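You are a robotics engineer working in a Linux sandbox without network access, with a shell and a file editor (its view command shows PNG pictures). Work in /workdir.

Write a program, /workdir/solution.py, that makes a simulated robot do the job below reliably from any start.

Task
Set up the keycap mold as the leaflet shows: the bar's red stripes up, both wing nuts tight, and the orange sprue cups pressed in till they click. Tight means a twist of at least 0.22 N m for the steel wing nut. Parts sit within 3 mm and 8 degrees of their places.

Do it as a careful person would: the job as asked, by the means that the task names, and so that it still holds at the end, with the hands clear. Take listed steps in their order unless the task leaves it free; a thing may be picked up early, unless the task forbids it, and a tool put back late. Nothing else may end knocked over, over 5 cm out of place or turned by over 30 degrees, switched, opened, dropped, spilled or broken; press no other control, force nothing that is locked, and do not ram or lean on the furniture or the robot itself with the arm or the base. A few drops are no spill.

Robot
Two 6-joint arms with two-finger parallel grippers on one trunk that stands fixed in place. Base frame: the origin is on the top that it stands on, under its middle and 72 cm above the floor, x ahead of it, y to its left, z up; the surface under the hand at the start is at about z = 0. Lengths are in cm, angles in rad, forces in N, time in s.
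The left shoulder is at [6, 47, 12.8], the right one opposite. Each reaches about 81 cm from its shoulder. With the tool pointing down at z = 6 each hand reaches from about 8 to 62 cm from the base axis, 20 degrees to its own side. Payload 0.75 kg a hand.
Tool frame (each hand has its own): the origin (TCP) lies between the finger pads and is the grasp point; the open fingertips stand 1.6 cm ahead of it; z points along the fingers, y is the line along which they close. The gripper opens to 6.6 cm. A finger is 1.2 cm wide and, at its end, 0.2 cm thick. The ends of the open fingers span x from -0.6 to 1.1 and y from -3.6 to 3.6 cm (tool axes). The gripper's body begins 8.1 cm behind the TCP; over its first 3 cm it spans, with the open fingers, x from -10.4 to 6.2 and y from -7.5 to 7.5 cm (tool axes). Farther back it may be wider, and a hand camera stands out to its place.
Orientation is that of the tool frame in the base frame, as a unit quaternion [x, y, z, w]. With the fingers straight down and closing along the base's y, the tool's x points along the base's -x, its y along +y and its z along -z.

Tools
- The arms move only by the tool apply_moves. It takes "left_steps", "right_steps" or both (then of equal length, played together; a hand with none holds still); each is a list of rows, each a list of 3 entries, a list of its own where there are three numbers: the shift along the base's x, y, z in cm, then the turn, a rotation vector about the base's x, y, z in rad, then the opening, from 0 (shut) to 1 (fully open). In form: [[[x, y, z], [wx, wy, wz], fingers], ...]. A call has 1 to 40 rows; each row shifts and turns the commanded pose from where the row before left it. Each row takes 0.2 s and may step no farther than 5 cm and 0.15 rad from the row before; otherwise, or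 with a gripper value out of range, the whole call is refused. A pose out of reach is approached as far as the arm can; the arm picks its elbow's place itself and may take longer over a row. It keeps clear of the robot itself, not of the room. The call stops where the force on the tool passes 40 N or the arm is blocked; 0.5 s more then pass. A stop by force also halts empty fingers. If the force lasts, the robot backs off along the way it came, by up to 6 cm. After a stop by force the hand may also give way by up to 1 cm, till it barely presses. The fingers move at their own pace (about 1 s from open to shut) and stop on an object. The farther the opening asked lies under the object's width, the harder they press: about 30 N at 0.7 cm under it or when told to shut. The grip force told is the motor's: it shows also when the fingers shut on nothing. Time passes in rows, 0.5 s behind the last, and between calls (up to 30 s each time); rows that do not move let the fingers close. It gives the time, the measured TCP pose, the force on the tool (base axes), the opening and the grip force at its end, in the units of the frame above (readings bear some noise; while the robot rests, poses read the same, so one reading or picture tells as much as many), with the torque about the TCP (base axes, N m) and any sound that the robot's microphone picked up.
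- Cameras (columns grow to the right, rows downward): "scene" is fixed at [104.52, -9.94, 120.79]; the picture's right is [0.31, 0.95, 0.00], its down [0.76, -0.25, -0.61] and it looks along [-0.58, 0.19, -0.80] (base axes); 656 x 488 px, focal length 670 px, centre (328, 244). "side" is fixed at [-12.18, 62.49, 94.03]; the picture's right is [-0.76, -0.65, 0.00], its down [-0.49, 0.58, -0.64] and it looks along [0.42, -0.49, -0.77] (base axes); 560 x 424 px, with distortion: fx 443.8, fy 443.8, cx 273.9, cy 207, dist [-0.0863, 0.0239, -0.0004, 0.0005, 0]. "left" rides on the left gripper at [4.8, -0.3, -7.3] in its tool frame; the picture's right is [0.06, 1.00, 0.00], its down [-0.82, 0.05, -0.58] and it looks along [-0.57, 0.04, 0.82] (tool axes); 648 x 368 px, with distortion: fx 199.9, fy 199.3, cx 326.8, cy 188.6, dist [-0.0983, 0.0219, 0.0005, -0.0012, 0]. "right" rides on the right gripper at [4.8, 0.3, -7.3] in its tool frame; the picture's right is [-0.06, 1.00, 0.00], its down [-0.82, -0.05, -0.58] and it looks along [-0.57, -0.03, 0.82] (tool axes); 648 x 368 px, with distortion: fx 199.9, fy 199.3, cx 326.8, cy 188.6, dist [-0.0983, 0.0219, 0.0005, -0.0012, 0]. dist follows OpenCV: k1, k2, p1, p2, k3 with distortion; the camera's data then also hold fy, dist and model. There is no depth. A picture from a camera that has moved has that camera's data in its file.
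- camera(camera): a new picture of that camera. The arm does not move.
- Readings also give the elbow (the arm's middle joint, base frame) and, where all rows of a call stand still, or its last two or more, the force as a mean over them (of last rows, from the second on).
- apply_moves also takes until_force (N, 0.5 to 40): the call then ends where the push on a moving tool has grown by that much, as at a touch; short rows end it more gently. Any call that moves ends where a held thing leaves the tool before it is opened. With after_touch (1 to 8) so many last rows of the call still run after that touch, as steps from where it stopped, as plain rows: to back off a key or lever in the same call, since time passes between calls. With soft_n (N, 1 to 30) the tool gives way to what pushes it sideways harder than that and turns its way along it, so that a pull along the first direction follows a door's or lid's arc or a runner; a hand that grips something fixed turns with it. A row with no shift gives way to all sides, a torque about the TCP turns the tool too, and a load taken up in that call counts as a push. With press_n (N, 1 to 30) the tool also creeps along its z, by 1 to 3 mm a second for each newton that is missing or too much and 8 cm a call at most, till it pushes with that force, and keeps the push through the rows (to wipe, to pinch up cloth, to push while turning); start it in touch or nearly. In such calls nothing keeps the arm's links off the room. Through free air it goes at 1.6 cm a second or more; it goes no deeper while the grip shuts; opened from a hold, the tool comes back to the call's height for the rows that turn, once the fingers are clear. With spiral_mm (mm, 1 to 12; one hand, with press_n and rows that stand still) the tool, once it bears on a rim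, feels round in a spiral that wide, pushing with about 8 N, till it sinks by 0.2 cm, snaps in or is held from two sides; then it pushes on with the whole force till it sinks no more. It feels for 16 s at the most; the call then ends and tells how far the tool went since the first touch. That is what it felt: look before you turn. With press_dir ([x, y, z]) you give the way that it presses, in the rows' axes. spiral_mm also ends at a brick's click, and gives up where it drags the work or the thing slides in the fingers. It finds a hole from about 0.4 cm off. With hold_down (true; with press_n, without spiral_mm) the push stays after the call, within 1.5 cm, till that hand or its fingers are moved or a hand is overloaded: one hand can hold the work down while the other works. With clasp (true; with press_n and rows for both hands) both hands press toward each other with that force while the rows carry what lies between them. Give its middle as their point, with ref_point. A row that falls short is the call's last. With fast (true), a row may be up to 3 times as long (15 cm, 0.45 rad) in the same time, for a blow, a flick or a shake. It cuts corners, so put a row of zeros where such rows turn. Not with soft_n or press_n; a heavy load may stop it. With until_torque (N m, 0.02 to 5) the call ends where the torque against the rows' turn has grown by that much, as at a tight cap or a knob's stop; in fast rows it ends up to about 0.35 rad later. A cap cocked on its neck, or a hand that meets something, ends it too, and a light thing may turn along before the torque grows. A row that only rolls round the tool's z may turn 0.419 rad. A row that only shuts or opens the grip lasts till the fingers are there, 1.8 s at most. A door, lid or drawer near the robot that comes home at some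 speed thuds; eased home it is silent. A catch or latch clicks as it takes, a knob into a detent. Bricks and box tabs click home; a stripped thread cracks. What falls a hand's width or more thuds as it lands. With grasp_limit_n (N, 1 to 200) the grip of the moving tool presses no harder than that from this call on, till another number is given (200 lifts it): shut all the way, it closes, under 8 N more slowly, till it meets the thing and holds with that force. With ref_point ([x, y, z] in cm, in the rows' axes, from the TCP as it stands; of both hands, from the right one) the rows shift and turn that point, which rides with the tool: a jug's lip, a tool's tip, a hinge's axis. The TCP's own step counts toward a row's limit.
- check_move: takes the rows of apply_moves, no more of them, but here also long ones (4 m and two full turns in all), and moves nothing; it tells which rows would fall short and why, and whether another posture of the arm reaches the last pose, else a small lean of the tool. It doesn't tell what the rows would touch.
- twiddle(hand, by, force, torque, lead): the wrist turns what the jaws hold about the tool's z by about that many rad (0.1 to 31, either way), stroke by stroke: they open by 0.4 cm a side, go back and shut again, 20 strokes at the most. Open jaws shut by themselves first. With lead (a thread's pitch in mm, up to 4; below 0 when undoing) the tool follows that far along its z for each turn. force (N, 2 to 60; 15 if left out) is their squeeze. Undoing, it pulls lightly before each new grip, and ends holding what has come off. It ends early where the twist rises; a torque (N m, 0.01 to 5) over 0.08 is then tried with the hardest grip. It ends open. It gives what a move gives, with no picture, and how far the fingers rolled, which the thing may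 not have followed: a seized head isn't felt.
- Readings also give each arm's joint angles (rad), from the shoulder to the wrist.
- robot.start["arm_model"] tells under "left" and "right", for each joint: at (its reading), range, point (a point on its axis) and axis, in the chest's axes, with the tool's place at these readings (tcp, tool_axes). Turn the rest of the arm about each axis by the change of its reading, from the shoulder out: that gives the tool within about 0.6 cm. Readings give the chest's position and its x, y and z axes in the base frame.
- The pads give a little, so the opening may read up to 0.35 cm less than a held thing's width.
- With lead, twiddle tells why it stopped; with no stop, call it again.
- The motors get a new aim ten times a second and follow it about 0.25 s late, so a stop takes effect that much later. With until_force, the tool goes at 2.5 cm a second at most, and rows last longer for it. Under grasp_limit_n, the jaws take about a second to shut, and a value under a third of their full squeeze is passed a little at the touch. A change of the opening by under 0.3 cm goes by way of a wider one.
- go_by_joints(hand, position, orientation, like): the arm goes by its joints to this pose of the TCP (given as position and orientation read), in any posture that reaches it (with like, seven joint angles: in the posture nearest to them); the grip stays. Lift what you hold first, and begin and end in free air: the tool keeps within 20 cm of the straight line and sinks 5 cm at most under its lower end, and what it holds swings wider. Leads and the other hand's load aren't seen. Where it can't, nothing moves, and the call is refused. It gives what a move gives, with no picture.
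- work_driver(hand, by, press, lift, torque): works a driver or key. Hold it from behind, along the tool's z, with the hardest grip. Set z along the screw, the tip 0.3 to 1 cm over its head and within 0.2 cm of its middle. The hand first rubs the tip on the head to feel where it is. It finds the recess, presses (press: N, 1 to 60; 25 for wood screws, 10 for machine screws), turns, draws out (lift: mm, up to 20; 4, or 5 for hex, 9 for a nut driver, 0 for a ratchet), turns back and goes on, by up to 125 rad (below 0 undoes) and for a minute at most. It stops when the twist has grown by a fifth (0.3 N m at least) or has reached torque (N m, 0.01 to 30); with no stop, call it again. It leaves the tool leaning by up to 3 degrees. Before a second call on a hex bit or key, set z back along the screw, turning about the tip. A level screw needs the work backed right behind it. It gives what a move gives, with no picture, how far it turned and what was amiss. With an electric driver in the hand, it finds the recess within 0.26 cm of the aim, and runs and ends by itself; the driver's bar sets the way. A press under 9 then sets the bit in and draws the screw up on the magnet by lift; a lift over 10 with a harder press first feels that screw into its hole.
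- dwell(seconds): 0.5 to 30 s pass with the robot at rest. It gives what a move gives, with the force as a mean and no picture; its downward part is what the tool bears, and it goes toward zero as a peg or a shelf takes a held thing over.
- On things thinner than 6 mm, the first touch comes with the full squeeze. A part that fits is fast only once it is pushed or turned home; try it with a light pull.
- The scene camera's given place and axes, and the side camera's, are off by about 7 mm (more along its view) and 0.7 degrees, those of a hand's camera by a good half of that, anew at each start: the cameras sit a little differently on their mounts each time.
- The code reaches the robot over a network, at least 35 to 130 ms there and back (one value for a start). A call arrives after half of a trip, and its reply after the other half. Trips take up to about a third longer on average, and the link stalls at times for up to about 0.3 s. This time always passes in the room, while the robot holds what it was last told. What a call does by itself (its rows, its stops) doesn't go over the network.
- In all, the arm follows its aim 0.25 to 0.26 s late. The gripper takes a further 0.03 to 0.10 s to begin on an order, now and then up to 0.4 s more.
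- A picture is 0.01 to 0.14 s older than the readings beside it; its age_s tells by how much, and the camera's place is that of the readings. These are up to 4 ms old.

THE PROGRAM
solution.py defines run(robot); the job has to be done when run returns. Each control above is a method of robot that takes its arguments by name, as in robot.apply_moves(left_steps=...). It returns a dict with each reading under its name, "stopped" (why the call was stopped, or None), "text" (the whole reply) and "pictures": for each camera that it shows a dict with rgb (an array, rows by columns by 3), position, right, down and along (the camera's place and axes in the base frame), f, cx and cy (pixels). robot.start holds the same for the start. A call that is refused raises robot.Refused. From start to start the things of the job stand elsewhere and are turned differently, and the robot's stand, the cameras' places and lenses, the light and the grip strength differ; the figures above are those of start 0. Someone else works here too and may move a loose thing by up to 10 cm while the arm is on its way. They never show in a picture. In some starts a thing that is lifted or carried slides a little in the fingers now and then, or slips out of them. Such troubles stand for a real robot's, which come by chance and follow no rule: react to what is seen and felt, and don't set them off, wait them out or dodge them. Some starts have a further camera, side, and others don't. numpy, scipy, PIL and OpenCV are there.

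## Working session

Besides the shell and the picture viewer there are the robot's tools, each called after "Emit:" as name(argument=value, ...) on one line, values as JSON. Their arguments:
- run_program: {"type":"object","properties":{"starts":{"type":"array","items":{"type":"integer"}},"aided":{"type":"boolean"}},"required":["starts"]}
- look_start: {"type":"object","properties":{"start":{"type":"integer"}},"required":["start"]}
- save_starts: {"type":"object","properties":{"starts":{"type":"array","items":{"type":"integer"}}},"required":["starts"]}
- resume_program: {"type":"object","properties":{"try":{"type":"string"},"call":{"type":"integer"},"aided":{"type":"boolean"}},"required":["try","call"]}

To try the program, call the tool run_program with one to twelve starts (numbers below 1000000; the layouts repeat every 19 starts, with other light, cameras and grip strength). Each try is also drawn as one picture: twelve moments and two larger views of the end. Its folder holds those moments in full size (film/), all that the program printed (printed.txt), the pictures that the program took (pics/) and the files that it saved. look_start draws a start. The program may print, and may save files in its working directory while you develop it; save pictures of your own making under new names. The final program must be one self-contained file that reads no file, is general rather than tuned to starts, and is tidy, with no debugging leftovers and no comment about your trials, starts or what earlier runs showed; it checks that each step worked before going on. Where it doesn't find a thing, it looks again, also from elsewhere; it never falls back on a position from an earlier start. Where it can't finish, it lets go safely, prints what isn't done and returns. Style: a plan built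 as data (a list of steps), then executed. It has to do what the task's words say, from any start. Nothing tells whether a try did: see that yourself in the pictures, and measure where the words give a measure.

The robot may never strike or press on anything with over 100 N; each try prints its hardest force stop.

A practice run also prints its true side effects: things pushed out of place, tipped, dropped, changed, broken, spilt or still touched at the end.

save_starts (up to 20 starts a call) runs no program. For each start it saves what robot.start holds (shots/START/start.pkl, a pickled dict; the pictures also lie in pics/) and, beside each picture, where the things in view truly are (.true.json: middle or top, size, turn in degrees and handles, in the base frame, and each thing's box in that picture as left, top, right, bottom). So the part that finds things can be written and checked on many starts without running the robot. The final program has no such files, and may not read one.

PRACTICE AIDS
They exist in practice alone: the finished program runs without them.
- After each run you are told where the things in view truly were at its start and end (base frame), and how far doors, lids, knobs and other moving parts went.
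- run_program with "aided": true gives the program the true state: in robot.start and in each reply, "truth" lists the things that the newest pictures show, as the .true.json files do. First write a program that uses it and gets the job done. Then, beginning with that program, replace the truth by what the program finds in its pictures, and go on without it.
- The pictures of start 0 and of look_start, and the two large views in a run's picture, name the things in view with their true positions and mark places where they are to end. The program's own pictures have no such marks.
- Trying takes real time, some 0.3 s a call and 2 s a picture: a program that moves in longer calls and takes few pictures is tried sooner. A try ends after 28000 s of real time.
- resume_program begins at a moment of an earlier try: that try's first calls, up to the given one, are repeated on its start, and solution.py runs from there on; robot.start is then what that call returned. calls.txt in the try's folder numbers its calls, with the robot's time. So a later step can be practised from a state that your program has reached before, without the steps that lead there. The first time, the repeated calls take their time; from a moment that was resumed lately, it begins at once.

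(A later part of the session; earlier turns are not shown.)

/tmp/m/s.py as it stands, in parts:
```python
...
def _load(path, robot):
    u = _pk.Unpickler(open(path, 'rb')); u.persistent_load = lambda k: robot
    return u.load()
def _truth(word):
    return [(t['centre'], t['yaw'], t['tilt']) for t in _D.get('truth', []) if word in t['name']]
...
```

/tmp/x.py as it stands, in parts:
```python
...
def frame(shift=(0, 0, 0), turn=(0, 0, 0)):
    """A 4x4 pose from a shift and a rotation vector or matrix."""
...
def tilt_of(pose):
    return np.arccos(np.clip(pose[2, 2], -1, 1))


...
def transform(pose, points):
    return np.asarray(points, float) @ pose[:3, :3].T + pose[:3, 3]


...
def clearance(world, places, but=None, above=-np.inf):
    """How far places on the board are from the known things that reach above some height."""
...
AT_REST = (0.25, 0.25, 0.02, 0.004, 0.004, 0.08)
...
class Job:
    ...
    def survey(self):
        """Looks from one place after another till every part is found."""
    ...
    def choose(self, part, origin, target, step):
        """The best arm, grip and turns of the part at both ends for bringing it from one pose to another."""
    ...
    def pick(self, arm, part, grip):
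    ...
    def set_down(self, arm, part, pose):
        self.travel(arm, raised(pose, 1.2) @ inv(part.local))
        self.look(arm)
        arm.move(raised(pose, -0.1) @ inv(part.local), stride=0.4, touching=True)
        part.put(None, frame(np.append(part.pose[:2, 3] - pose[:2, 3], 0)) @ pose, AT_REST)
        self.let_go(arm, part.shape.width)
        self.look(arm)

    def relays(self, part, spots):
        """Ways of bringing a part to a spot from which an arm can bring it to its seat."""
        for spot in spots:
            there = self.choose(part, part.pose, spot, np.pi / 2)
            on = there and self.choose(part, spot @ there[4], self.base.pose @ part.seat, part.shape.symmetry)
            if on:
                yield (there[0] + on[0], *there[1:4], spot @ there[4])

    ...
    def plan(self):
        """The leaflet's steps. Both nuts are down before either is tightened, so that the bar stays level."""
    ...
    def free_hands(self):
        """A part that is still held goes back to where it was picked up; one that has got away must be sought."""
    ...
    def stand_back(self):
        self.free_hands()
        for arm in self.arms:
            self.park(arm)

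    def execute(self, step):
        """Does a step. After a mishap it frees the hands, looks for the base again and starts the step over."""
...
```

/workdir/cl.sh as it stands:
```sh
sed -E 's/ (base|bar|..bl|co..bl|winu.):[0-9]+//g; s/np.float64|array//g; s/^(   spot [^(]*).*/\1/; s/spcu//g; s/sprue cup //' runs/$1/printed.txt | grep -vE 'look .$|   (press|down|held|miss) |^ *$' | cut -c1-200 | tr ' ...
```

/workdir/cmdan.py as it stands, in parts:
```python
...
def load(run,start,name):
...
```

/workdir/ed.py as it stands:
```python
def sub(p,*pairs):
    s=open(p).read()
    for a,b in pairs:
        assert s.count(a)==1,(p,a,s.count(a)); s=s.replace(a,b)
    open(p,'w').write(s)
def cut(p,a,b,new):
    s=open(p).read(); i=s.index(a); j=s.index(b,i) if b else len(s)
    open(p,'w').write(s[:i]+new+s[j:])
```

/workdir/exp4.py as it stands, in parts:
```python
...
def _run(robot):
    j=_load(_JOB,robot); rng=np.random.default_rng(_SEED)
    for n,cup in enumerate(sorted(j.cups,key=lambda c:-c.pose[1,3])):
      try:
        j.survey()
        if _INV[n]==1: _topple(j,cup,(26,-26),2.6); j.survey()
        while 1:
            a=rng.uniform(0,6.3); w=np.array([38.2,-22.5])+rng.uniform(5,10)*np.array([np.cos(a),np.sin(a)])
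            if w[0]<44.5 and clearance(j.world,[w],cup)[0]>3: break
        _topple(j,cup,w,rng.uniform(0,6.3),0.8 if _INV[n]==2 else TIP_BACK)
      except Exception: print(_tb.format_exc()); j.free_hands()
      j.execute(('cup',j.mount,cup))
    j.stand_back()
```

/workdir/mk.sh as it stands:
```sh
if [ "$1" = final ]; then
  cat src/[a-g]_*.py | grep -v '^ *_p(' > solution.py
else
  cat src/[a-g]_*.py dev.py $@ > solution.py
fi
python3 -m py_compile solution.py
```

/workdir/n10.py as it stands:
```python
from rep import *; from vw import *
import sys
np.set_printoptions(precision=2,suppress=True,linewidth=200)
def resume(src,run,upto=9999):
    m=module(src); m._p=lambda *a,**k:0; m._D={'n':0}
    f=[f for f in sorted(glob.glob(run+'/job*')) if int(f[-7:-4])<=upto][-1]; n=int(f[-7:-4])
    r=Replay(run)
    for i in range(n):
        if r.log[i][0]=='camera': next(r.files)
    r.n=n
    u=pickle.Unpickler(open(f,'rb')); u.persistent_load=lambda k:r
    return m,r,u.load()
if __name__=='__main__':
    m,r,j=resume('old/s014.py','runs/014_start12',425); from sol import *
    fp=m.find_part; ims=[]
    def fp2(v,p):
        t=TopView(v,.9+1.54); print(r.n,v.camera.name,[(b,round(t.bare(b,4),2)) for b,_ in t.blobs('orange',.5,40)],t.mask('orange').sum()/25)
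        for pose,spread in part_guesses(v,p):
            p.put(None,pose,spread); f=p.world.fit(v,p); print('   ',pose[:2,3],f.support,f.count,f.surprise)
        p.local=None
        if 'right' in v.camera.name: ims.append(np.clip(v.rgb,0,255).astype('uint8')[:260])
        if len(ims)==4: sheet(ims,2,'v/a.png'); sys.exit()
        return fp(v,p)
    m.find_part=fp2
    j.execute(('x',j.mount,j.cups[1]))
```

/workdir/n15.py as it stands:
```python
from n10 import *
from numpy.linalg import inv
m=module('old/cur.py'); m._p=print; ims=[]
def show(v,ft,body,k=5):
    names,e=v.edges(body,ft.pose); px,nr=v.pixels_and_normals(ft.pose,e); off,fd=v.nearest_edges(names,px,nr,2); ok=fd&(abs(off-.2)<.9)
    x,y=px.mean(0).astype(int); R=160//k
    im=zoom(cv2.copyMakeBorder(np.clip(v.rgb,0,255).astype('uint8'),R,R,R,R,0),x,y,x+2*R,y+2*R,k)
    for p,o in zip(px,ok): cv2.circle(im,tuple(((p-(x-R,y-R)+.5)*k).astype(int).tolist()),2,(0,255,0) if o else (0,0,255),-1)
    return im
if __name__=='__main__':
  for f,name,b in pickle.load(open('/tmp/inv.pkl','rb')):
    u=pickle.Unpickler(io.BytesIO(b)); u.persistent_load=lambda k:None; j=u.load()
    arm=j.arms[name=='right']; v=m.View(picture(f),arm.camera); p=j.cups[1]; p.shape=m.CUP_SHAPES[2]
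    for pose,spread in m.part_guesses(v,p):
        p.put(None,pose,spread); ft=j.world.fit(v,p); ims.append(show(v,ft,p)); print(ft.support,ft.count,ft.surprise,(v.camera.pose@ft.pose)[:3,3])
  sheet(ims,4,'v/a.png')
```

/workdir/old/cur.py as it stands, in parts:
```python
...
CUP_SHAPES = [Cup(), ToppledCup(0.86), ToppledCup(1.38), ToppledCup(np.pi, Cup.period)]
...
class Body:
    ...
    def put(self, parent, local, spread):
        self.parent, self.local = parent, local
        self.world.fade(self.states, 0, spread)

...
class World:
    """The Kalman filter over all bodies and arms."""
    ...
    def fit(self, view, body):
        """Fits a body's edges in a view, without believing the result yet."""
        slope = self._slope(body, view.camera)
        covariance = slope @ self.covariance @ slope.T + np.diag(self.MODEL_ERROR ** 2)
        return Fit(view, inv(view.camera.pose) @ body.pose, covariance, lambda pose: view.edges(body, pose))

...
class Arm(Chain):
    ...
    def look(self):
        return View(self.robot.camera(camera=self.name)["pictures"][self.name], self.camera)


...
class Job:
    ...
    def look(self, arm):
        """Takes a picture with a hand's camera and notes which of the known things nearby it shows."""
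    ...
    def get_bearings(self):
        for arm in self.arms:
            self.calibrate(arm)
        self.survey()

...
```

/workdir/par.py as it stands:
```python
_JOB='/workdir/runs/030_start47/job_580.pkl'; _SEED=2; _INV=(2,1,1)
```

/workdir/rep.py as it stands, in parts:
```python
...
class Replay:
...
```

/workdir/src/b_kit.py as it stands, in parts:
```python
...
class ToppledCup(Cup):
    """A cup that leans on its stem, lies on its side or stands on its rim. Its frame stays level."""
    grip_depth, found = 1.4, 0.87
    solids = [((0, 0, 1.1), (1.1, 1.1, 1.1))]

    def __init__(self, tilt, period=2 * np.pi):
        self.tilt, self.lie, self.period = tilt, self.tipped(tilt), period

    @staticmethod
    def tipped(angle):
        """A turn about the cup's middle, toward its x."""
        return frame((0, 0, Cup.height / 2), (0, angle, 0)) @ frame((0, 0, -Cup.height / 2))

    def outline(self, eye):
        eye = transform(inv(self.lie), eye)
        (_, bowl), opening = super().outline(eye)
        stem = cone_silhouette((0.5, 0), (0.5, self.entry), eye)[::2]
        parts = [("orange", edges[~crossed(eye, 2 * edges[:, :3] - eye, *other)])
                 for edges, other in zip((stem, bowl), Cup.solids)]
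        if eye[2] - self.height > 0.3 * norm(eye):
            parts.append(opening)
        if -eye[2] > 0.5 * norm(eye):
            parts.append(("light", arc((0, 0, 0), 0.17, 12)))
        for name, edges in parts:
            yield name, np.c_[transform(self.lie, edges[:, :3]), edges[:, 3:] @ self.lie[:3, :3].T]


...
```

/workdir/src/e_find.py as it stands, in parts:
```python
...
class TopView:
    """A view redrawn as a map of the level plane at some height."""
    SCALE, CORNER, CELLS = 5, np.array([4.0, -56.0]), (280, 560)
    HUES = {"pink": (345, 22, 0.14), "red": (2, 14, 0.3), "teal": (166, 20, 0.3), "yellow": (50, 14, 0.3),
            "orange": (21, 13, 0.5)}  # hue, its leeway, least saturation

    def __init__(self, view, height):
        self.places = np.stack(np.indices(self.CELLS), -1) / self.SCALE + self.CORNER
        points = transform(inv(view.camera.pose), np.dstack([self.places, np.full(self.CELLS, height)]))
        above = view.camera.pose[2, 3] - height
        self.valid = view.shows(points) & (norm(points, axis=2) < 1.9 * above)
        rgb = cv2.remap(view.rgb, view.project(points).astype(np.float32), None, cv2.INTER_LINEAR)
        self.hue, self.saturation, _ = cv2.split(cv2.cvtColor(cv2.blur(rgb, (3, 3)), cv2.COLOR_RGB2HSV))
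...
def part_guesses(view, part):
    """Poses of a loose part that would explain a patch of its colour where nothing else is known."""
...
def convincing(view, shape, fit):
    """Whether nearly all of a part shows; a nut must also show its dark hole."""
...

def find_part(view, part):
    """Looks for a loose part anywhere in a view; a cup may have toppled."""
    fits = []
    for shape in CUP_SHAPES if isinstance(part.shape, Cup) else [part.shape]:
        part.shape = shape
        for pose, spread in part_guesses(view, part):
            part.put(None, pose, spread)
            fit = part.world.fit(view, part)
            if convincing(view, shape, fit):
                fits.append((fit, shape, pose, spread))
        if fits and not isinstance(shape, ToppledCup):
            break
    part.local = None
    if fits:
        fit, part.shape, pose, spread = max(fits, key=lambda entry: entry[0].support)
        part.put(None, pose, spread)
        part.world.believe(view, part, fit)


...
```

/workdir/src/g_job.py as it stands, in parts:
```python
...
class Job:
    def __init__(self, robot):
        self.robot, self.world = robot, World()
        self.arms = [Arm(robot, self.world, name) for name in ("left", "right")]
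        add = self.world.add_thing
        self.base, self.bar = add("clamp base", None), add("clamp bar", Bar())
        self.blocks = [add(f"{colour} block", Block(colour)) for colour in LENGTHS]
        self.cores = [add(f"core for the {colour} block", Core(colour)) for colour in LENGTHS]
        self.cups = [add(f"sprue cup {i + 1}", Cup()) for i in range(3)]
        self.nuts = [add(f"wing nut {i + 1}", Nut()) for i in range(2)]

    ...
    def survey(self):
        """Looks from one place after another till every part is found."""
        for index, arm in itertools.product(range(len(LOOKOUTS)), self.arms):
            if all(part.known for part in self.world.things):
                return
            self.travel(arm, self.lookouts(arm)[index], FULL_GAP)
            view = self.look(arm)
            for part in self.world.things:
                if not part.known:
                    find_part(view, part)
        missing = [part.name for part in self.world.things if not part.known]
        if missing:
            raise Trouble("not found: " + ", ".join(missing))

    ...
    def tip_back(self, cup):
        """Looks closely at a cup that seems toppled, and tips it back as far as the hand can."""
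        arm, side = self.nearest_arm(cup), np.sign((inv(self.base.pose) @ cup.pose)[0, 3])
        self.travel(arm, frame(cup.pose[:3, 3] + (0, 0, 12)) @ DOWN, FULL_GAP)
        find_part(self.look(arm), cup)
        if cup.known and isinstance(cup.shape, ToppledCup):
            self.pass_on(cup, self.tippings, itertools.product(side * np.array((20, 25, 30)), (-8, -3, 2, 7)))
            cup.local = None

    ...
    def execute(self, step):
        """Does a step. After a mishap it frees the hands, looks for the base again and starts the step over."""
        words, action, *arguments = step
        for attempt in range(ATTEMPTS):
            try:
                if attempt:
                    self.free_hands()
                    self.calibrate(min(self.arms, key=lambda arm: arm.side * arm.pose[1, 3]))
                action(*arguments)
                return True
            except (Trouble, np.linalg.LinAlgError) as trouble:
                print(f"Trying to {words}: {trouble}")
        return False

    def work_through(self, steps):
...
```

View /workdir/v/a.png

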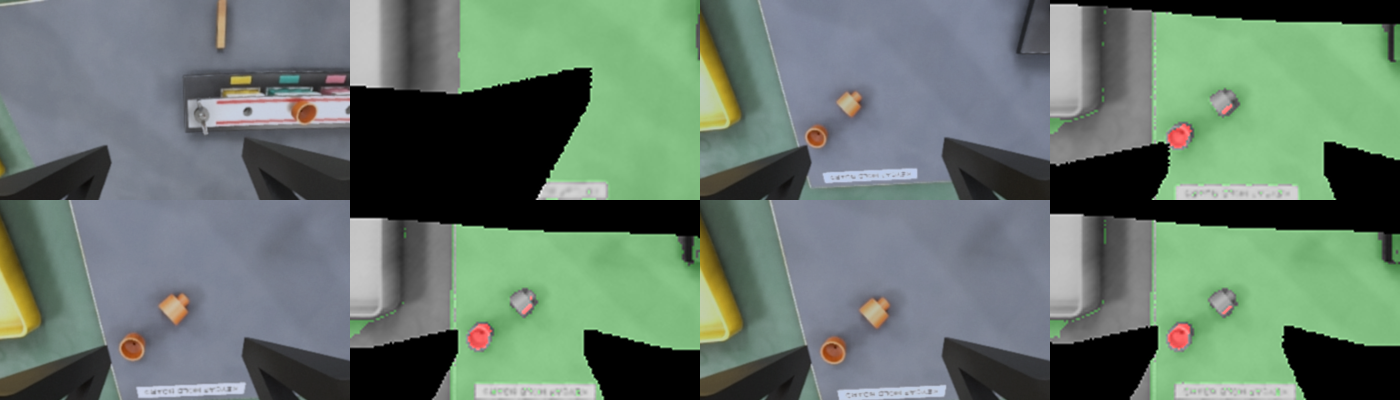

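```bash
cd /workdir; python3 - <<'E'
from ed import *
sub('src/b_kit.py',("grip_depth, found = 1.4, 0.87",'grip_depth, colour, found = 1.4, "pale orange", 0.87'))
sub('src/e_find.py',('"orange": (21, 13, 0.5)}','"orange": (21, 13, 0.5), "pale orange": (29, 20, 0.25)}'))
E
cat src/[a-g]_*.py > old/cur.py; cat > n21.py <<'E'
from n15 import *
import time
tot=[]; ims=[]
for run in sys.argv[1:]:
    r=Replay(run); m._p=lambda *a,**k:0
    if len(r.log)<10: continue
    j=m.Job(r); look=m.Job.look; res=[]
    def l2(s,arm):
        v=look(s,arm); W=s.world; cov=W.covariance.copy(); keep=[(c.local,c.shape) for c in s.cups]; p=s.cups[0]
        for c in s.cups: c.local=None
        best={}
        for k,sh in enumerate(m.CUP_SHAPES):
            p.shape=sh
            for pose,spread in m.part_guesses(v,p):
                p.put(None,pose,spread); ft=W.fit(v,p); at=(v.camera.pose@ft.pose)[:2,3]
                key=next((i for i,y in enumerate((-22.5,-27.8,-33.1)) if np.hypot(*(at-(38.2,y)))<2.5),-1)
                sh.found,f0=0,sh.found; ok=m.convincing(v,sh,ft); sh.found=f0
                b=best.setdefault(key,[0,0]); b[k>0]=max(b[k>0],round(100*ft.support*ok))
        for key,b in best.items():
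            if b[0]<80 and b[1]>60: res.append((r.n,key,b))
        for c,(l,sh) in zip(s.cups,keep): c.local,c.shape=l,sh
        W.covariance=cov; return v
    m.Job.look=l2
    try: j.get_bearings(); e=''
    except Exception as x: e=repr(x)
    m.Job.look=look; print(run[-2:],r.n,e,[type(c.shape).__name__[0] for c in j.cups if c.known],res,flush=True)
E
(timeout 560 python3 n21.py runs/030_* runs/027_*  > /tmp/a.txt 2>&1 & timeout 560 python3 n21.py runs/015_* runs/014_* > /tmp/b.txt 2>&1; wait); cat /tmp/a.txt /tmp/b.txt | tr -d "',"
```

```text
42 12  [C C C] [(6 -1 [0 61]) (8 0 [0 69])]
43 12  [C C C] [(6 -1 [0 66])]
45 12  [C C C] []
46 18  [C C C] [(6 -1 [0 73]) (18 1 [0 73])]
47 12  [C C C] [(6 -1 [0 62]) (8 0 [0 82])]
48 12  [C C C] [(6 -1 [0 64])]
49 12  [C C C] [(8 0 [0 66])]
50 12  [C C C] [(8 0 [0 80])]
51 14  [C C C] [(6 -1 [0 76]) (6 1 [0 70]) (8 0 [0 71])]
52 12  [C C C] [(6 -1 [0 64]) (8 0 [0 80])]
53 13  [C C C] [(9 0 [0 67])]
36 12  [C C C] []
37 12  [T C C] [(6 -1 [0 63]) (8 0 [0 80])]
38 12  [C C C] [(6 -1 [0 66]) (8 0 [0 82])]
39 12  [C C C] []
40 12  [C C C] [(8 0 [0 67])]
41 12  [C C C] [(6 -1 [0 77]) (8 0 [0 71])]
Traceback (most recent call last):
  File "/workdir/n21.py" line 5 in <module>
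    r=Replay(run); m._p=lambda *a**k:0
  File "/workdir/rep.py" line 7 in __init__
    s.log=pickle.load(open(run+/dev.pklrb))[0]; s.n=0
                      ~~~~^^^^^^^^^^^^^^^^^^^^^
FileNotFoundError: [Errno 2] No such file or directory: runs/015_start27/dev.pkl
```

```bash
cd /workdir; python3 - <<'E'
from ed import *
sub('src/e_find.py',('''def find_part(view, part):
    """Looks for a loose part anywhere in a view; a cup may have toppled."""
    fits = []
    for shape in CUP_SHAPES if isinstance(part.shape, Cup) else [part.shape]:''','''def find_part(view, part, shapes):
    """Looks for a loose part anywhere in a view, as the first of some shapes or else as the best of the others."""
    fits = []
    for shape in shapes:'''),("if fits and not isinstance(shape, ToppledCup):","if fits and shape is shapes[0]:"))
sub('src/g_job.py',("                    find_part(view, part)\n","                    find_part(view, part, CUP_SHAPES if part in self.cups and self.mishap else [part.shape])\n"),
('till every part is found."""','till every part is found. After a mishap, cups may have toppled."""'),
("find_part(self.look(arm), cup)","find_part(self.look(arm), cup, CUP_SHAPES)"),
("self.robot, self.world = robot, World()","self.world, self.mishap = World(), False"),
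('''                print(f"Trying to {words}: {trouble}")
''','''                print(f"Trying to {words}: {trouble}")
                self.mishap = True
'''))
sub('exp4.py',("j=_load(_JOB,robot);","j=_load(_JOB,robot); j.mishap=True;"))
E
grep -n "self.robot" src/g_job.py; cat src/[a-g]_*.py > old/cur.py; grep STEP runs/030_start51/printed.txt | tail -4
echo "_JOB='/workdir/runs/030_start47/job_580.pkl'; _SEED=2; _INV=(0,1,1)" > par.py; sh mk.sh exp4.py par.py; cat src/[a-g]_*.py > old/s035.py
```

```text
== STEP put in the sprue cup 3 call 635
== STEP put in the sprue cup 2 call 657
== STEP put in the sprue cup 1 call 674
== STEP bring the hands clear call 691
```

Emit:
resume_program(try="030_start47", call=580, aided=true)

```text
start 47: the program ran to its end; ended at 1107 s after 255 calls; force stops 0; side effects: none; picture: runs/035_start47/film.png
truly, at the start (base frame, cm): pink mold block middle [22.2, 20.5, 2.0], turned -86.0 degrees; small mold core middle [29.7, -25.5, 1.7], turned -93.0 degrees; teal mold block middle [26.2, 29.0, 2.0], turned -89.0 degrees; large mold core middle [21.7, -18.5, 1.7], turned -89.0 degrees; yellow mold block middle [30.2, 22.5, 2.0], turned -87.0 degrees; medium mold core middle [29.2, -17.5, 1.7], turned -91.0 degrees; mold clamp bar middle [18.7, 1.5, 2.3], turned -90.0 degrees; steel wing nut middle [38.2, 24.5, 1.9], turned -90.0 degrees; steel wing nut middle [38.2, 31.5, 1.9], turned -90.0 degrees; sprue cup middle [38.2, -22.5, 2.0], turned -90.0 degrees; sprue cup middle [38.2, -27.8, 2.0], turned -90.0 degrees; sprue cup middle [38.2, -33.1, 2.0], turned -90.0 degrees; mold clamp base middle [27.2, 1.5, 4.3], turned -90.0 degrees; keycap mold board middle [30.7, 1.5, 1.0], turned -90.0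 degrees; yellow tray middle [27.2, -50.5, 1.5], turned -90.0 degrees; keycap mold leaflet middle [58.2, 43.5, 13.3], turned -90.0 degrees
truly, at the end (base frame, cm): pink mold block middle [27.2, 7.5, 3.2], turned -90.0 degrees; small mold core middle [27.2, 7.5, 4.5], turned -90.0 degrees; teal mold block middle [27.2, 1.6, 3.2], turned -90.0 degrees; large mold core middle [27.2, 1.5, 4.5], turned -90.0 degrees; yellow mold block middle [27.2, -4.5, 3.2], turned -90.0 degrees; medium mold core middle [27.2, -4.6, 4.5], turned -90.0 degrees; mold clamp bar middle [27.2, 1.5, 5.7], turned -90.0 degrees; steel wing nut middle [27.3, 12.7, 7.0], turned 122.0 degrees; steel wing nut middle [27.2, -9.7, 7.0], turned -168.0 degrees; sprue cup middle [27.2, 1.5, 6.5], turned -106.0 degrees; sprue cup middle [27.2, -4.5, 6.5], turned -135.0 degrees; sprue cup middle [27.2, 7.5, 6.5], turned 51.0 degrees; yellow tray middle [27.2, -50.5, 1.5], turned -90.0 degrees; keycap mold leaflet middle [58.2, 43.5, 13.3], turned -90.0 degrees; mold clamp base middle [27.2, 1.5, 4.3], turned -90.0 degrees; keycap mold board middle [30.7, 1.5, 1.0], turned -90.0 degrees
                                                                                                                                                                                                                                                                                                                                                                                                                                                                                                                                                                                                                                                                                                                                                                                                                                                                                                                                                                                                                                                                                                                                                                                                                                                                       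                                                                                                                                                                                                                                                                                                                                                                                                                                                                                                                                                                                                                                                                                                                                                                                                                                                                                                                                                                                                                                                                                                                                                                                                                                                                                                                    real 781
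```

```bash
cd /workdir; sh cl.sh 035_start47 | sed -E 's/\| [0-9]+ [lr] [^|!]*\|/|/g; s/\| [0-9]+ [lr] [^|!]*\|/|/g' | head -40
```

```text
SURVEY   37.3 -27.9 157   37.4 -22.6 -161   37.3 -33.2 164 | pick 2 right 34.0| 9 r! 2:90| 13 r! 2:96
== STEP cup call 13
SURVEY   37.4 -27.9 157 2  37.6 -16.2 -39   37.4 -33.1 164 38.2 -16.1 2.0 53.0 79 38.2 -27.8 2.0 -90.0 0 38.2 -33.1 2.0 -90.0 0| spot 101 -2.26  18.666 -22.697 | pick 2 right 33.0| 30 r 2:94| 34 r 2:89
SURVEY   37.4 -27.9 157 0  19.4 -23.5 75   37.4 -33.1 164 20.0 -23.6 2.0 -121.0 0 38.2 -27.8 2.0 -90.0 0 38.2 -33.1 2.0 -90.0 0| pick 2 right 0.0| 48 r 2:92| 56 r 2:96| >> 57 apply_moves {'heard': 'snap'}| left -0.011 -0.015 -0.035 0.005 0.006 -0.  -0.03
SURVEY   37.4 -27.8 157   37.5 -33.1 164 38.2 -27.8 2.0 -90.0 0 38.2 -33.1 2.0 -90.0 0| pick 1 right 34.0| 69 r 1:82 3:72| 73 r 1:89 3:89
SURVEY 2  25.9 -25.6 147   37.4 -33.1 163 26.5 -25.6 2.0 -87.0 79 38.2 -33.1 2.0 -90.0 0| pick 1 right 47.0| 88 r 1:46! 3:100
== STEP cup call 88| 96 r 3:100
SURVEY 3  37.8 -28.3 173   37.5 -33.1 163 38.4 -28.3 2.0 43.0 180 38.2 -33.1 2.0 -90.0 0| spot 119 -2.42  35.24 -29.274 | pick 1 right 34.0| 111 r 1:53! 3:100| 119 r 3:100
SURVEY 2  34.4 -28.4 -48   37.5 -33.1 163 35.1 -28.4 2.0 36.0 79 38.2 -33.1 2.0 -90.0 0| spot 102 -2.35  18.742 -22.659 | pick 1 right 33.0| 134 r 1:92
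SURVEY 0  19.6 -23.6 101   37.5 -33.1 162 20.2 -23.7 2.0 -172.0 0 38.2 -33.1 2.0 -90.0 0| pick 1 right 0.0| 148 r 1:81 2:75| >> 156 apply_moves {'heard': 'snap'}| left -0.021 -0.025 -0.04 0.003 0.002 -0.  -0.04
SURVEY   37.5 -33.1 162 38.2 -33.1 2.0 -90.0 0| pick 3 right 34.0| 170 r 3:87
SURVEY 2  26.3 -25.4 145 26.8 -25.5 2.0 94.0 79| pick 3 right 34.0| 183 r 3:50!
== STEP cup call 183| 187 r 1:98
SURVEY 3  36.8 -14.4 44 37.3 -14.6 2.0 83.0 180| spot 135 -2.42  35.312 -29.174 | pick 3 right 34.0| 206 r 3:38!
SURVEY 1  33.8 -27.3 -49 34.4 -27.5 2.0 12.0 49| spot 133 -1.86  35.152 -23.967 | pick 3 right 21.0| 221 r 3:97| 229 r 1:100
SURVEY 0  34.5 -23.  -144 35.1 -23.1 2.0 -2.0 0| pick 3 right 16.0| 243 r 2:94 3:95| >> 250 apply_moves {'heard': 'snap'}| left -0.01 -0.003 -0.104 0.002 0.016 -0.001 -0.1| |
```

```bash
cd /workdir; cat > n22.py <<'E'
from n15 import *
import re,itertools
run='runs/030_start47'; rng=np.random.default_rng(int(sys.argv[1]))
for w,n in re.findall(r'STEP put in the (.*) call (\d+)',open(run+'/printed.txt').read()):
    u=pickle.Unpickler(open(run+'/job_%03d.pkl'%int(n),'rb')); u.persistent_load=lambda k:None; j=u.load(); j.plan()
    p=[t for t in j.world.things if t.name==w][0]; p0=p.pose; cnt=[0,0,0]; bad=[]
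    off=j.base.pose[:2,3]-(27.2,1.5)
    for _ in range(3000):
        if sum(cnt)>=14: break
        a=rng.uniform(0,6.3); d=rng.uniform(3,10)
        q=m.frame((d*np.cos(a),d*np.sin(a),0))@p0@m.frame(turn=(0,0,rng.uniform(-.35,.35)))
        pts=m.transform(q,[(x*p.shape.length/2,y*p.shape.width/2,0) for x in np.linspace(-1,1,9) for y in (-1,0,1)])
        if m.clearance(j.world,pts,p).min()<0.8 or (abs(q[:2,3]-off-(30.7,1.5))>(15,37)).any(): continue
        p.local=q
        if j.choose(p,q,j.base.pose@p.seat,p.shape.symmetry): cnt[0]+=1
        elif next(j.relays(p,[j.base.pose@m.frame((x,y,0)) for x,y in itertools.product((0,-4,4),(-8.5,8.5)[:1+bool(j.bar.parent)])]),None): cnt[1]+=1
        else: cnt[2]+=1; bad.append(((q[:2,3]-off).round(1).tolist(),round(m.clearance(j.world,pts,p).min().item(),1)))
    print(w,cnt,bad,flush=True)
E
(timeout 560 python3 n22.py 1 > /tmp/a.txt 2>&1 & timeout 560 python3 n22.py 2 > /tmp/b.txt 2>&1; wait); cat /tmp/a.txt /tmp/b.txt
```

```text
teal block [14, 0, 0] []
yellow block [14, 0, 0] []
pink block [14, 0, 0] []
core for the pink block [14, 0, 0] []
core for the teal block [14, 0, 0] []
core for the yellow block [14, 0, 0] []
clamp bar [14, 0, 0] []
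wing nut 1 [0, 14, 0] []
wing nut 2 [14, 0, 0] []
sprue cup 3 [14, 0, 0] []
sprue cup 2 [14, 0, 0] []
sprue cup 1 [14, 0, 0] []
teal block [14, 0, 0] []
yellow block [14, 0, 0] []
pink block [14, 0, 0] []
core for the pink block [14, 0, 0] []
core for the teal block [14, 0, 0] []
core for the yellow block [14, 0, 0] []
clamp bar [14, 0, 0] []
wing nut 1 [0, 14, 0] []
wing nut 2 [14, 0, 0] []
sprue cup 3 [14, 0, 0] []
sprue cup 2 [14, 0, 0] []
sprue cup 1 [14, 0, 0] []
```

```bash
cd /workdir; grep "STEP.*bar" runs/030_start47/printed.txt; cat > exp5.py <<'E'
def _run(robot):
    j=_load(_JOB,robot); j.mishap=False; b=j.bar
    for to in (frame((0,7,0))@b.pose, frame((17,-3,-1))@b.pose@frame(turn=(0,0,.15))):
        try:
            j.survey(); print('SURVEY',b.pose[:3,3],np.degrees(tilt_of(b.pose)),_truth('bar'))
            _,arm,grip,a,c=j.choose(b,b.pose,to,np.pi); old=b.pose
            b.put(None,b.pose@a,AT_REST); j.pick(arm,b,grip); j.set_down(arm,b,to@c); b.local=None
        except Exception: print(_tb.format_exc()); j.free_hands()
    j.execute(('bar',j.mount,b)); j.stand_back()
E
N=$(grep "STEP.*bar" runs/030_start47/printed.txt | awk '{print $NF}'); echo "_JOB='/workdir/runs/030_start47/job_$N.pkl'" > par.py; sh mk.sh exp5.py par.py; cat src/[a-g]_*.py > old/s036.py
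```

```text
== STEP put in the clamp bar call 118
```

Emit:
resume_program(try="030_start47", call=118, aided=true)

```text
start 47: the program ran to its end; ended at 304 s after 104 calls; force stops 0; side effects: none; picture: runs/036_start47/film.png
truly, at the start (base frame, cm): pink mold block middle [22.2, 20.5, 2.0], turned -86.0 degrees; small mold core middle [29.7, -25.5, 1.7], turned -93.0 degrees; teal mold block middle [26.2, 29.0, 2.0], turned -89.0 degrees; large mold core middle [21.7, -18.5, 1.7], turned -89.0 degrees; yellow mold block middle [30.2, 22.5, 2.0], turned -87.0 degrees; medium mold core middle [29.2, -17.5, 1.7], turned -91.0 degrees; mold clamp bar middle [18.7, 1.5, 2.3], turned -90.0 degrees; steel wing nut middle [38.2, 24.5, 1.9], turned -90.0 degrees; steel wing nut middle [38.2, 31.5, 1.9], turned -90.0 degrees; sprue cup middle [38.2, -22.5, 2.0], turned -90.0 degrees; sprue cup middle [38.2, -27.8, 2.0], turned -90.0 degrees; sprue cup middle [38.2, -33.1, 2.0], turned -90.0 degrees; mold clamp base middle [27.2, 1.5, 4.3], turned -90.0 degrees; keycap mold board middle [30.7, 1.5, 1.0], turned -90.0 degrees; yellow tray middle [27.2, -50.5, 1.5], turned -90.0 degrees; keycap mold leaflet middle [58.2, 43.5, 13.3], turned -90.0 degrees
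truly, at the end (base frame, cm): pink mold block middle [27.2, 7.5, 3.2], turned -90.0 degrees; small mold core middle [27.2, 7.5, 4.5], turned -90.0 degrees; teal mold block middle [27.2, 1.5, 3.2], turned -90.0 degrees; large mold core middle [27.2, 1.5, 4.5], turned -90.0 degrees; yellow mold block middle [27.2, -4.6, 3.2], turned -90.0 degrees; medium mold core middle [27.2, -4.6, 4.5], turned -90.0 degrees; mold clamp bar middle [27.2, 1.4, 5.7], turned -90.0 degrees; steel wing nut middle [38.2, 24.5, 1.9], turned -90.0 degrees; steel wing nut middle [38.2, 31.5, 1.9], turned -90.0 degrees; sprue cup middle [38.2, -22.5, 2.0], turned -90.0 degrees; sprue cup middle [38.2, -27.8, 2.0], turned -90.0 degrees; sprue cup middle [38.2, -33.1, 2.0], turned -90.0 degrees; yellow tray middle [27.2, -50.5, 1.5], turned -90.0 degrees; keycap mold leaflet middle [58.2, 43.5, 13.3], turned -90.0 degrees; mold clamp base middle [27.2, 1.5, 4.3], turned -90.0 degrees; keycap mold board middle [30.7, 1.5, 1.0], turned -90.0 degrees
                                                                                                                                                                                                                                                                                                                                                                                                                                                                                                                                                                                                                                                                                                                                                                                                                                                                                                                                                                                                                                                                                                                                                                                                                                                                                                                                                                                                               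                                                                                                                                                                                                                                                                                                                                                                                                                                                                                                                                                                                                                                                                                                                                                                                                                                                                                                                                                                                                                                                                                                                                                                            real 273
```

```bash
cd /workdir; sed -E 's/ (base|..bl|co..bl|winu.|spcu.):[0-9]+//g' runs/036_start47/printed.txt | cut -c1-150 | head -60 | tr '\n' '|' | tr -s ' '
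```

```text
SURVEY [18.034 1.53 1.924] 0.5161956457434485 []| pick clamp bar left 0.0| [3 t160] look l bar:100| [5 t162] look l bar:100| miss [-0.07 0.11 -0.18] [0.2 0.1 0.1]| [7 t163] look l bar:100| miss [-0.03 -0.03 -0.16] [-0.1 -0. 0.1]| [10 t167] look l bar:99| [14 t172] look l bar:75| [16 t177] look l| [18 t180] look r| [20 t182] look l| [22 t185] look r| [24 t187] look l|SURVEY [18.056 8.487 1.786] 3.9403237035409084 [([18.7, 8.5, 2.2], -90.0, 4)]| pick clamp bar left 0.0| [26 t191] look l bar:100| [28 t193] look l bar:100| miss [-0.05 0.03 -0.05] [0.2 0.2 0.1]| >> 30 apply_moves {'stopped': 'stopped in row 10 (left hand): the held thing left the tool; the commanded pose is now the measured one'}|Traceback (most recent call last):| File "solution.py", line 1589, in _run| b.put(None,b.pose@a,AT_REST); j.pick(arm,b,grip); j.set_down(arm,b,to@c); b.local=None| ~~~~~~~~~~^^^^^^^^^^^^| File "solution.py", line 1280, in set_down| self.travel(arm, raised(pose, 1.2) @ inv(part.local))| ~~~~~~~~~~~^^^^^^^^^^^^^^^^^^^^^^^^^^^^^^^^^^^^^^^^^^| File "solution.py", line 1126, in travel| self.glide(arm, goal, gap)| ~~~~~~~~~~^^^^^^^^^^^^^^^^| File "solution.py", line 1115, in glide| arm.move(*over, goal, gap=gap)| ~~~~~~~~^^^^^^^^^^^^^^^^^^^^^^| File "solution.py", line 928, in move| self.follow(self.path(goals, stride), gap, touching)| ~~~~~~~~~~~^^^^^^^^^^^^^^^^^^^^^^^^^^^^^^^^^^^^^^^^^| File "solution.py", line 1551, in _follow2| _follow(s, path, gap, touching, **k)| ~~~~~~~^^^^^^^^^^^^^^^^^^^^^^^^^^^^^| File "solution.py", line 988, in follow| self.send(rows[first:first + 40], **options)| ~~~~~~~~~^^^^^^^^^^^^^^^^^^^^^^^^^^^^^^^^^^^| File "solution.py", line 1010, in send| raise Trouble(self.reply["stopped"])|<run_path>.Trouble: stopped in row 10 (left hand): the held thing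 left the tool; the commanded pose is now the measured one|| LOST clamp bar from [18.04 8.51 1.797] hand [29.822 1.131 9.784] call 30|== STEP bar call 32| [34 t204] look l| [36 t207] look r| [38 t209] look l| [40 t212] look r| [42 t214] look l| [44 t217] look r| [46 t220] look l| [49 t226] look r| [52 t232] look l| [55 t238] look r| [58 t244] look l | [60 t247] look r |
```

```bash
cd /workdir; sed -E 's/ (base|..bl|co..bl|winu.|spcu.):[0-9]+//g' runs/036_start47/printed.txt | cut -c1-150 | tail -n +61 | tr '\n' '|' | tr -s ' '; python3 - <<'E'
import pickle
L=pickle.load(open('runs/036_start47/dev.pkl','rb'))[0]; last=None
for i,(n,k,r) in enumerate(L):
    t=[(t['centre'],t['yaw'],t['tilt']) for t in r.get('truth') or [] if 'bar' in t['name']]
    if t and t!=last: print(i+1,t); last=t
    if 27<=i<=30 and n!='camera': print(i+1,r['left_grip_width'],r['left_grip_force'],r['left_position'],r.get('heard'),len(k['left_steps']))
E
grep -l "left the tool" runs/*/printed.txt | while read f; do echo $f $(grep -B60 -m1 "left the tool" $f | grep STEP | tail -1); done
```

```text
 [62 t249] look l | [64 t252] look r |Trying to bar: not found: clamp bar| [68 t258] look l| [70 t259] look r| [72 t261] look l| [74 t264] look r| [76 t266] look l| pick clamp bar left 0.0| [78 t270] look l bar:100| [80 t272] look l bar:100| miss [-0.08 0.1 -0.09] [0.2 0.1 0.3]| [82 t274] look l bar:100| miss [-0.02 0.09 -0.07] [ 0.2 -0.1 0.1]| [85 t278] look l bar:83| held [0.04 0. 0.08 0. 0. 0. ]| [87 t279] look l bar:83| miss [0.08 0.07 0.01] [ 0.2 -0.2 0.2]| [89 t280] look l bar:86| miss [-0.05 0.07 0.06] [0. 0.1 0. ]| [91 t282] look l bar:85| miss [ 0.02 -0.1 0.05] [-0.3 -0. -0. ]| [93 t283] look l bar:85| miss [0. 0.02 0.03] [0.1 0.1 0. ]| [95 t284] look l bar:88| down [ 0.1 0.072 1.974 -0.004 0.006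 -0.001] [0.2, 2.0, -0.3]| [97 t287] look l bar:95| down [0.11 0.025 0.199 0.002 0.001 0. ] [-0.5, -0.1, 10.1]| [99 t294] look l bar:97| down [ 0.093 -0.007 -0.056 -0.003 0.001 -0.002] [0.0, 0.7, 4.3]| [102 t298] look l bar:94| left [ 0.056 0.021 0.005 -0.003 0.001 -0.002] 0.02| |1 [([18.7, 1.5, 2.3], -90.0, 0)]
9 [([18.9, 8.6, 3.5], -90.0, 0)]
11 [([18.7, 8.5, 2.3], -90.0, 0)]
12 [([18.7, 8.5, 2.2], -90.0, 4)]
29 2.97 31.2 [18.17, 7.49, 3.79] None 2
30 [([19.6, 7.4, 2.2], -86.0, 4)]
30 1.76 0.1 [30.07, 0.57, 10.15] None 15
31 4.98 0.0 [30.03, 0.7, 10.19] None 2
83 [([19.5, 7.4, 2.2], -86.0, 4)]
84 [([26.9, 1.7, 9.5], -90.0, 0)]
86 [([27.1, 1.4, 8.6], -90.0, 0)]
87 [([27.1, 1.4, 8.5], -90.0, 0)]
88 [([27.2, 1.4, 8.5], -90.0, 1)]
90 [([27.1, 1.6, 8.5], -90.0, 1)]
92 [([27.1, 1.5, 8.5], -90.0, 1)]
94 [([27.2, 1.4, 7.7], -90.0, 1)]
96 [([27.2, 1.4, 5.9], -90.0, 1)]
98 [([27.2, 1.4, 5.7], -90.0, 0)]
runs/008_start3/printed.txt == STEP seat the clamp bar call 112
runs/009_start1/printed.txt == STEP tighten call 358
runs/009_start5/printed.txt == STEP tighten call 428
runs/013_start14/printed.txt == STEP tighten the wing nut 2 call 407
runs/013_start18/printed.txt
runs/014_start11/printed.txt == STEP tighten the wing nut 1 call 284
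runs/014_start17/printed.txt == STEP tighten the wing nut 2 call 362
runs/015_start33/printed.txt
runs/027_start36/printed.txt == STEP tighten the wing nut 2 call 514
runs/027_start40/printed.txt == STEP tighten the wing nut 1 call 467
runs/028_start36/printed.txt
runs/036_start47/printed.txt
```

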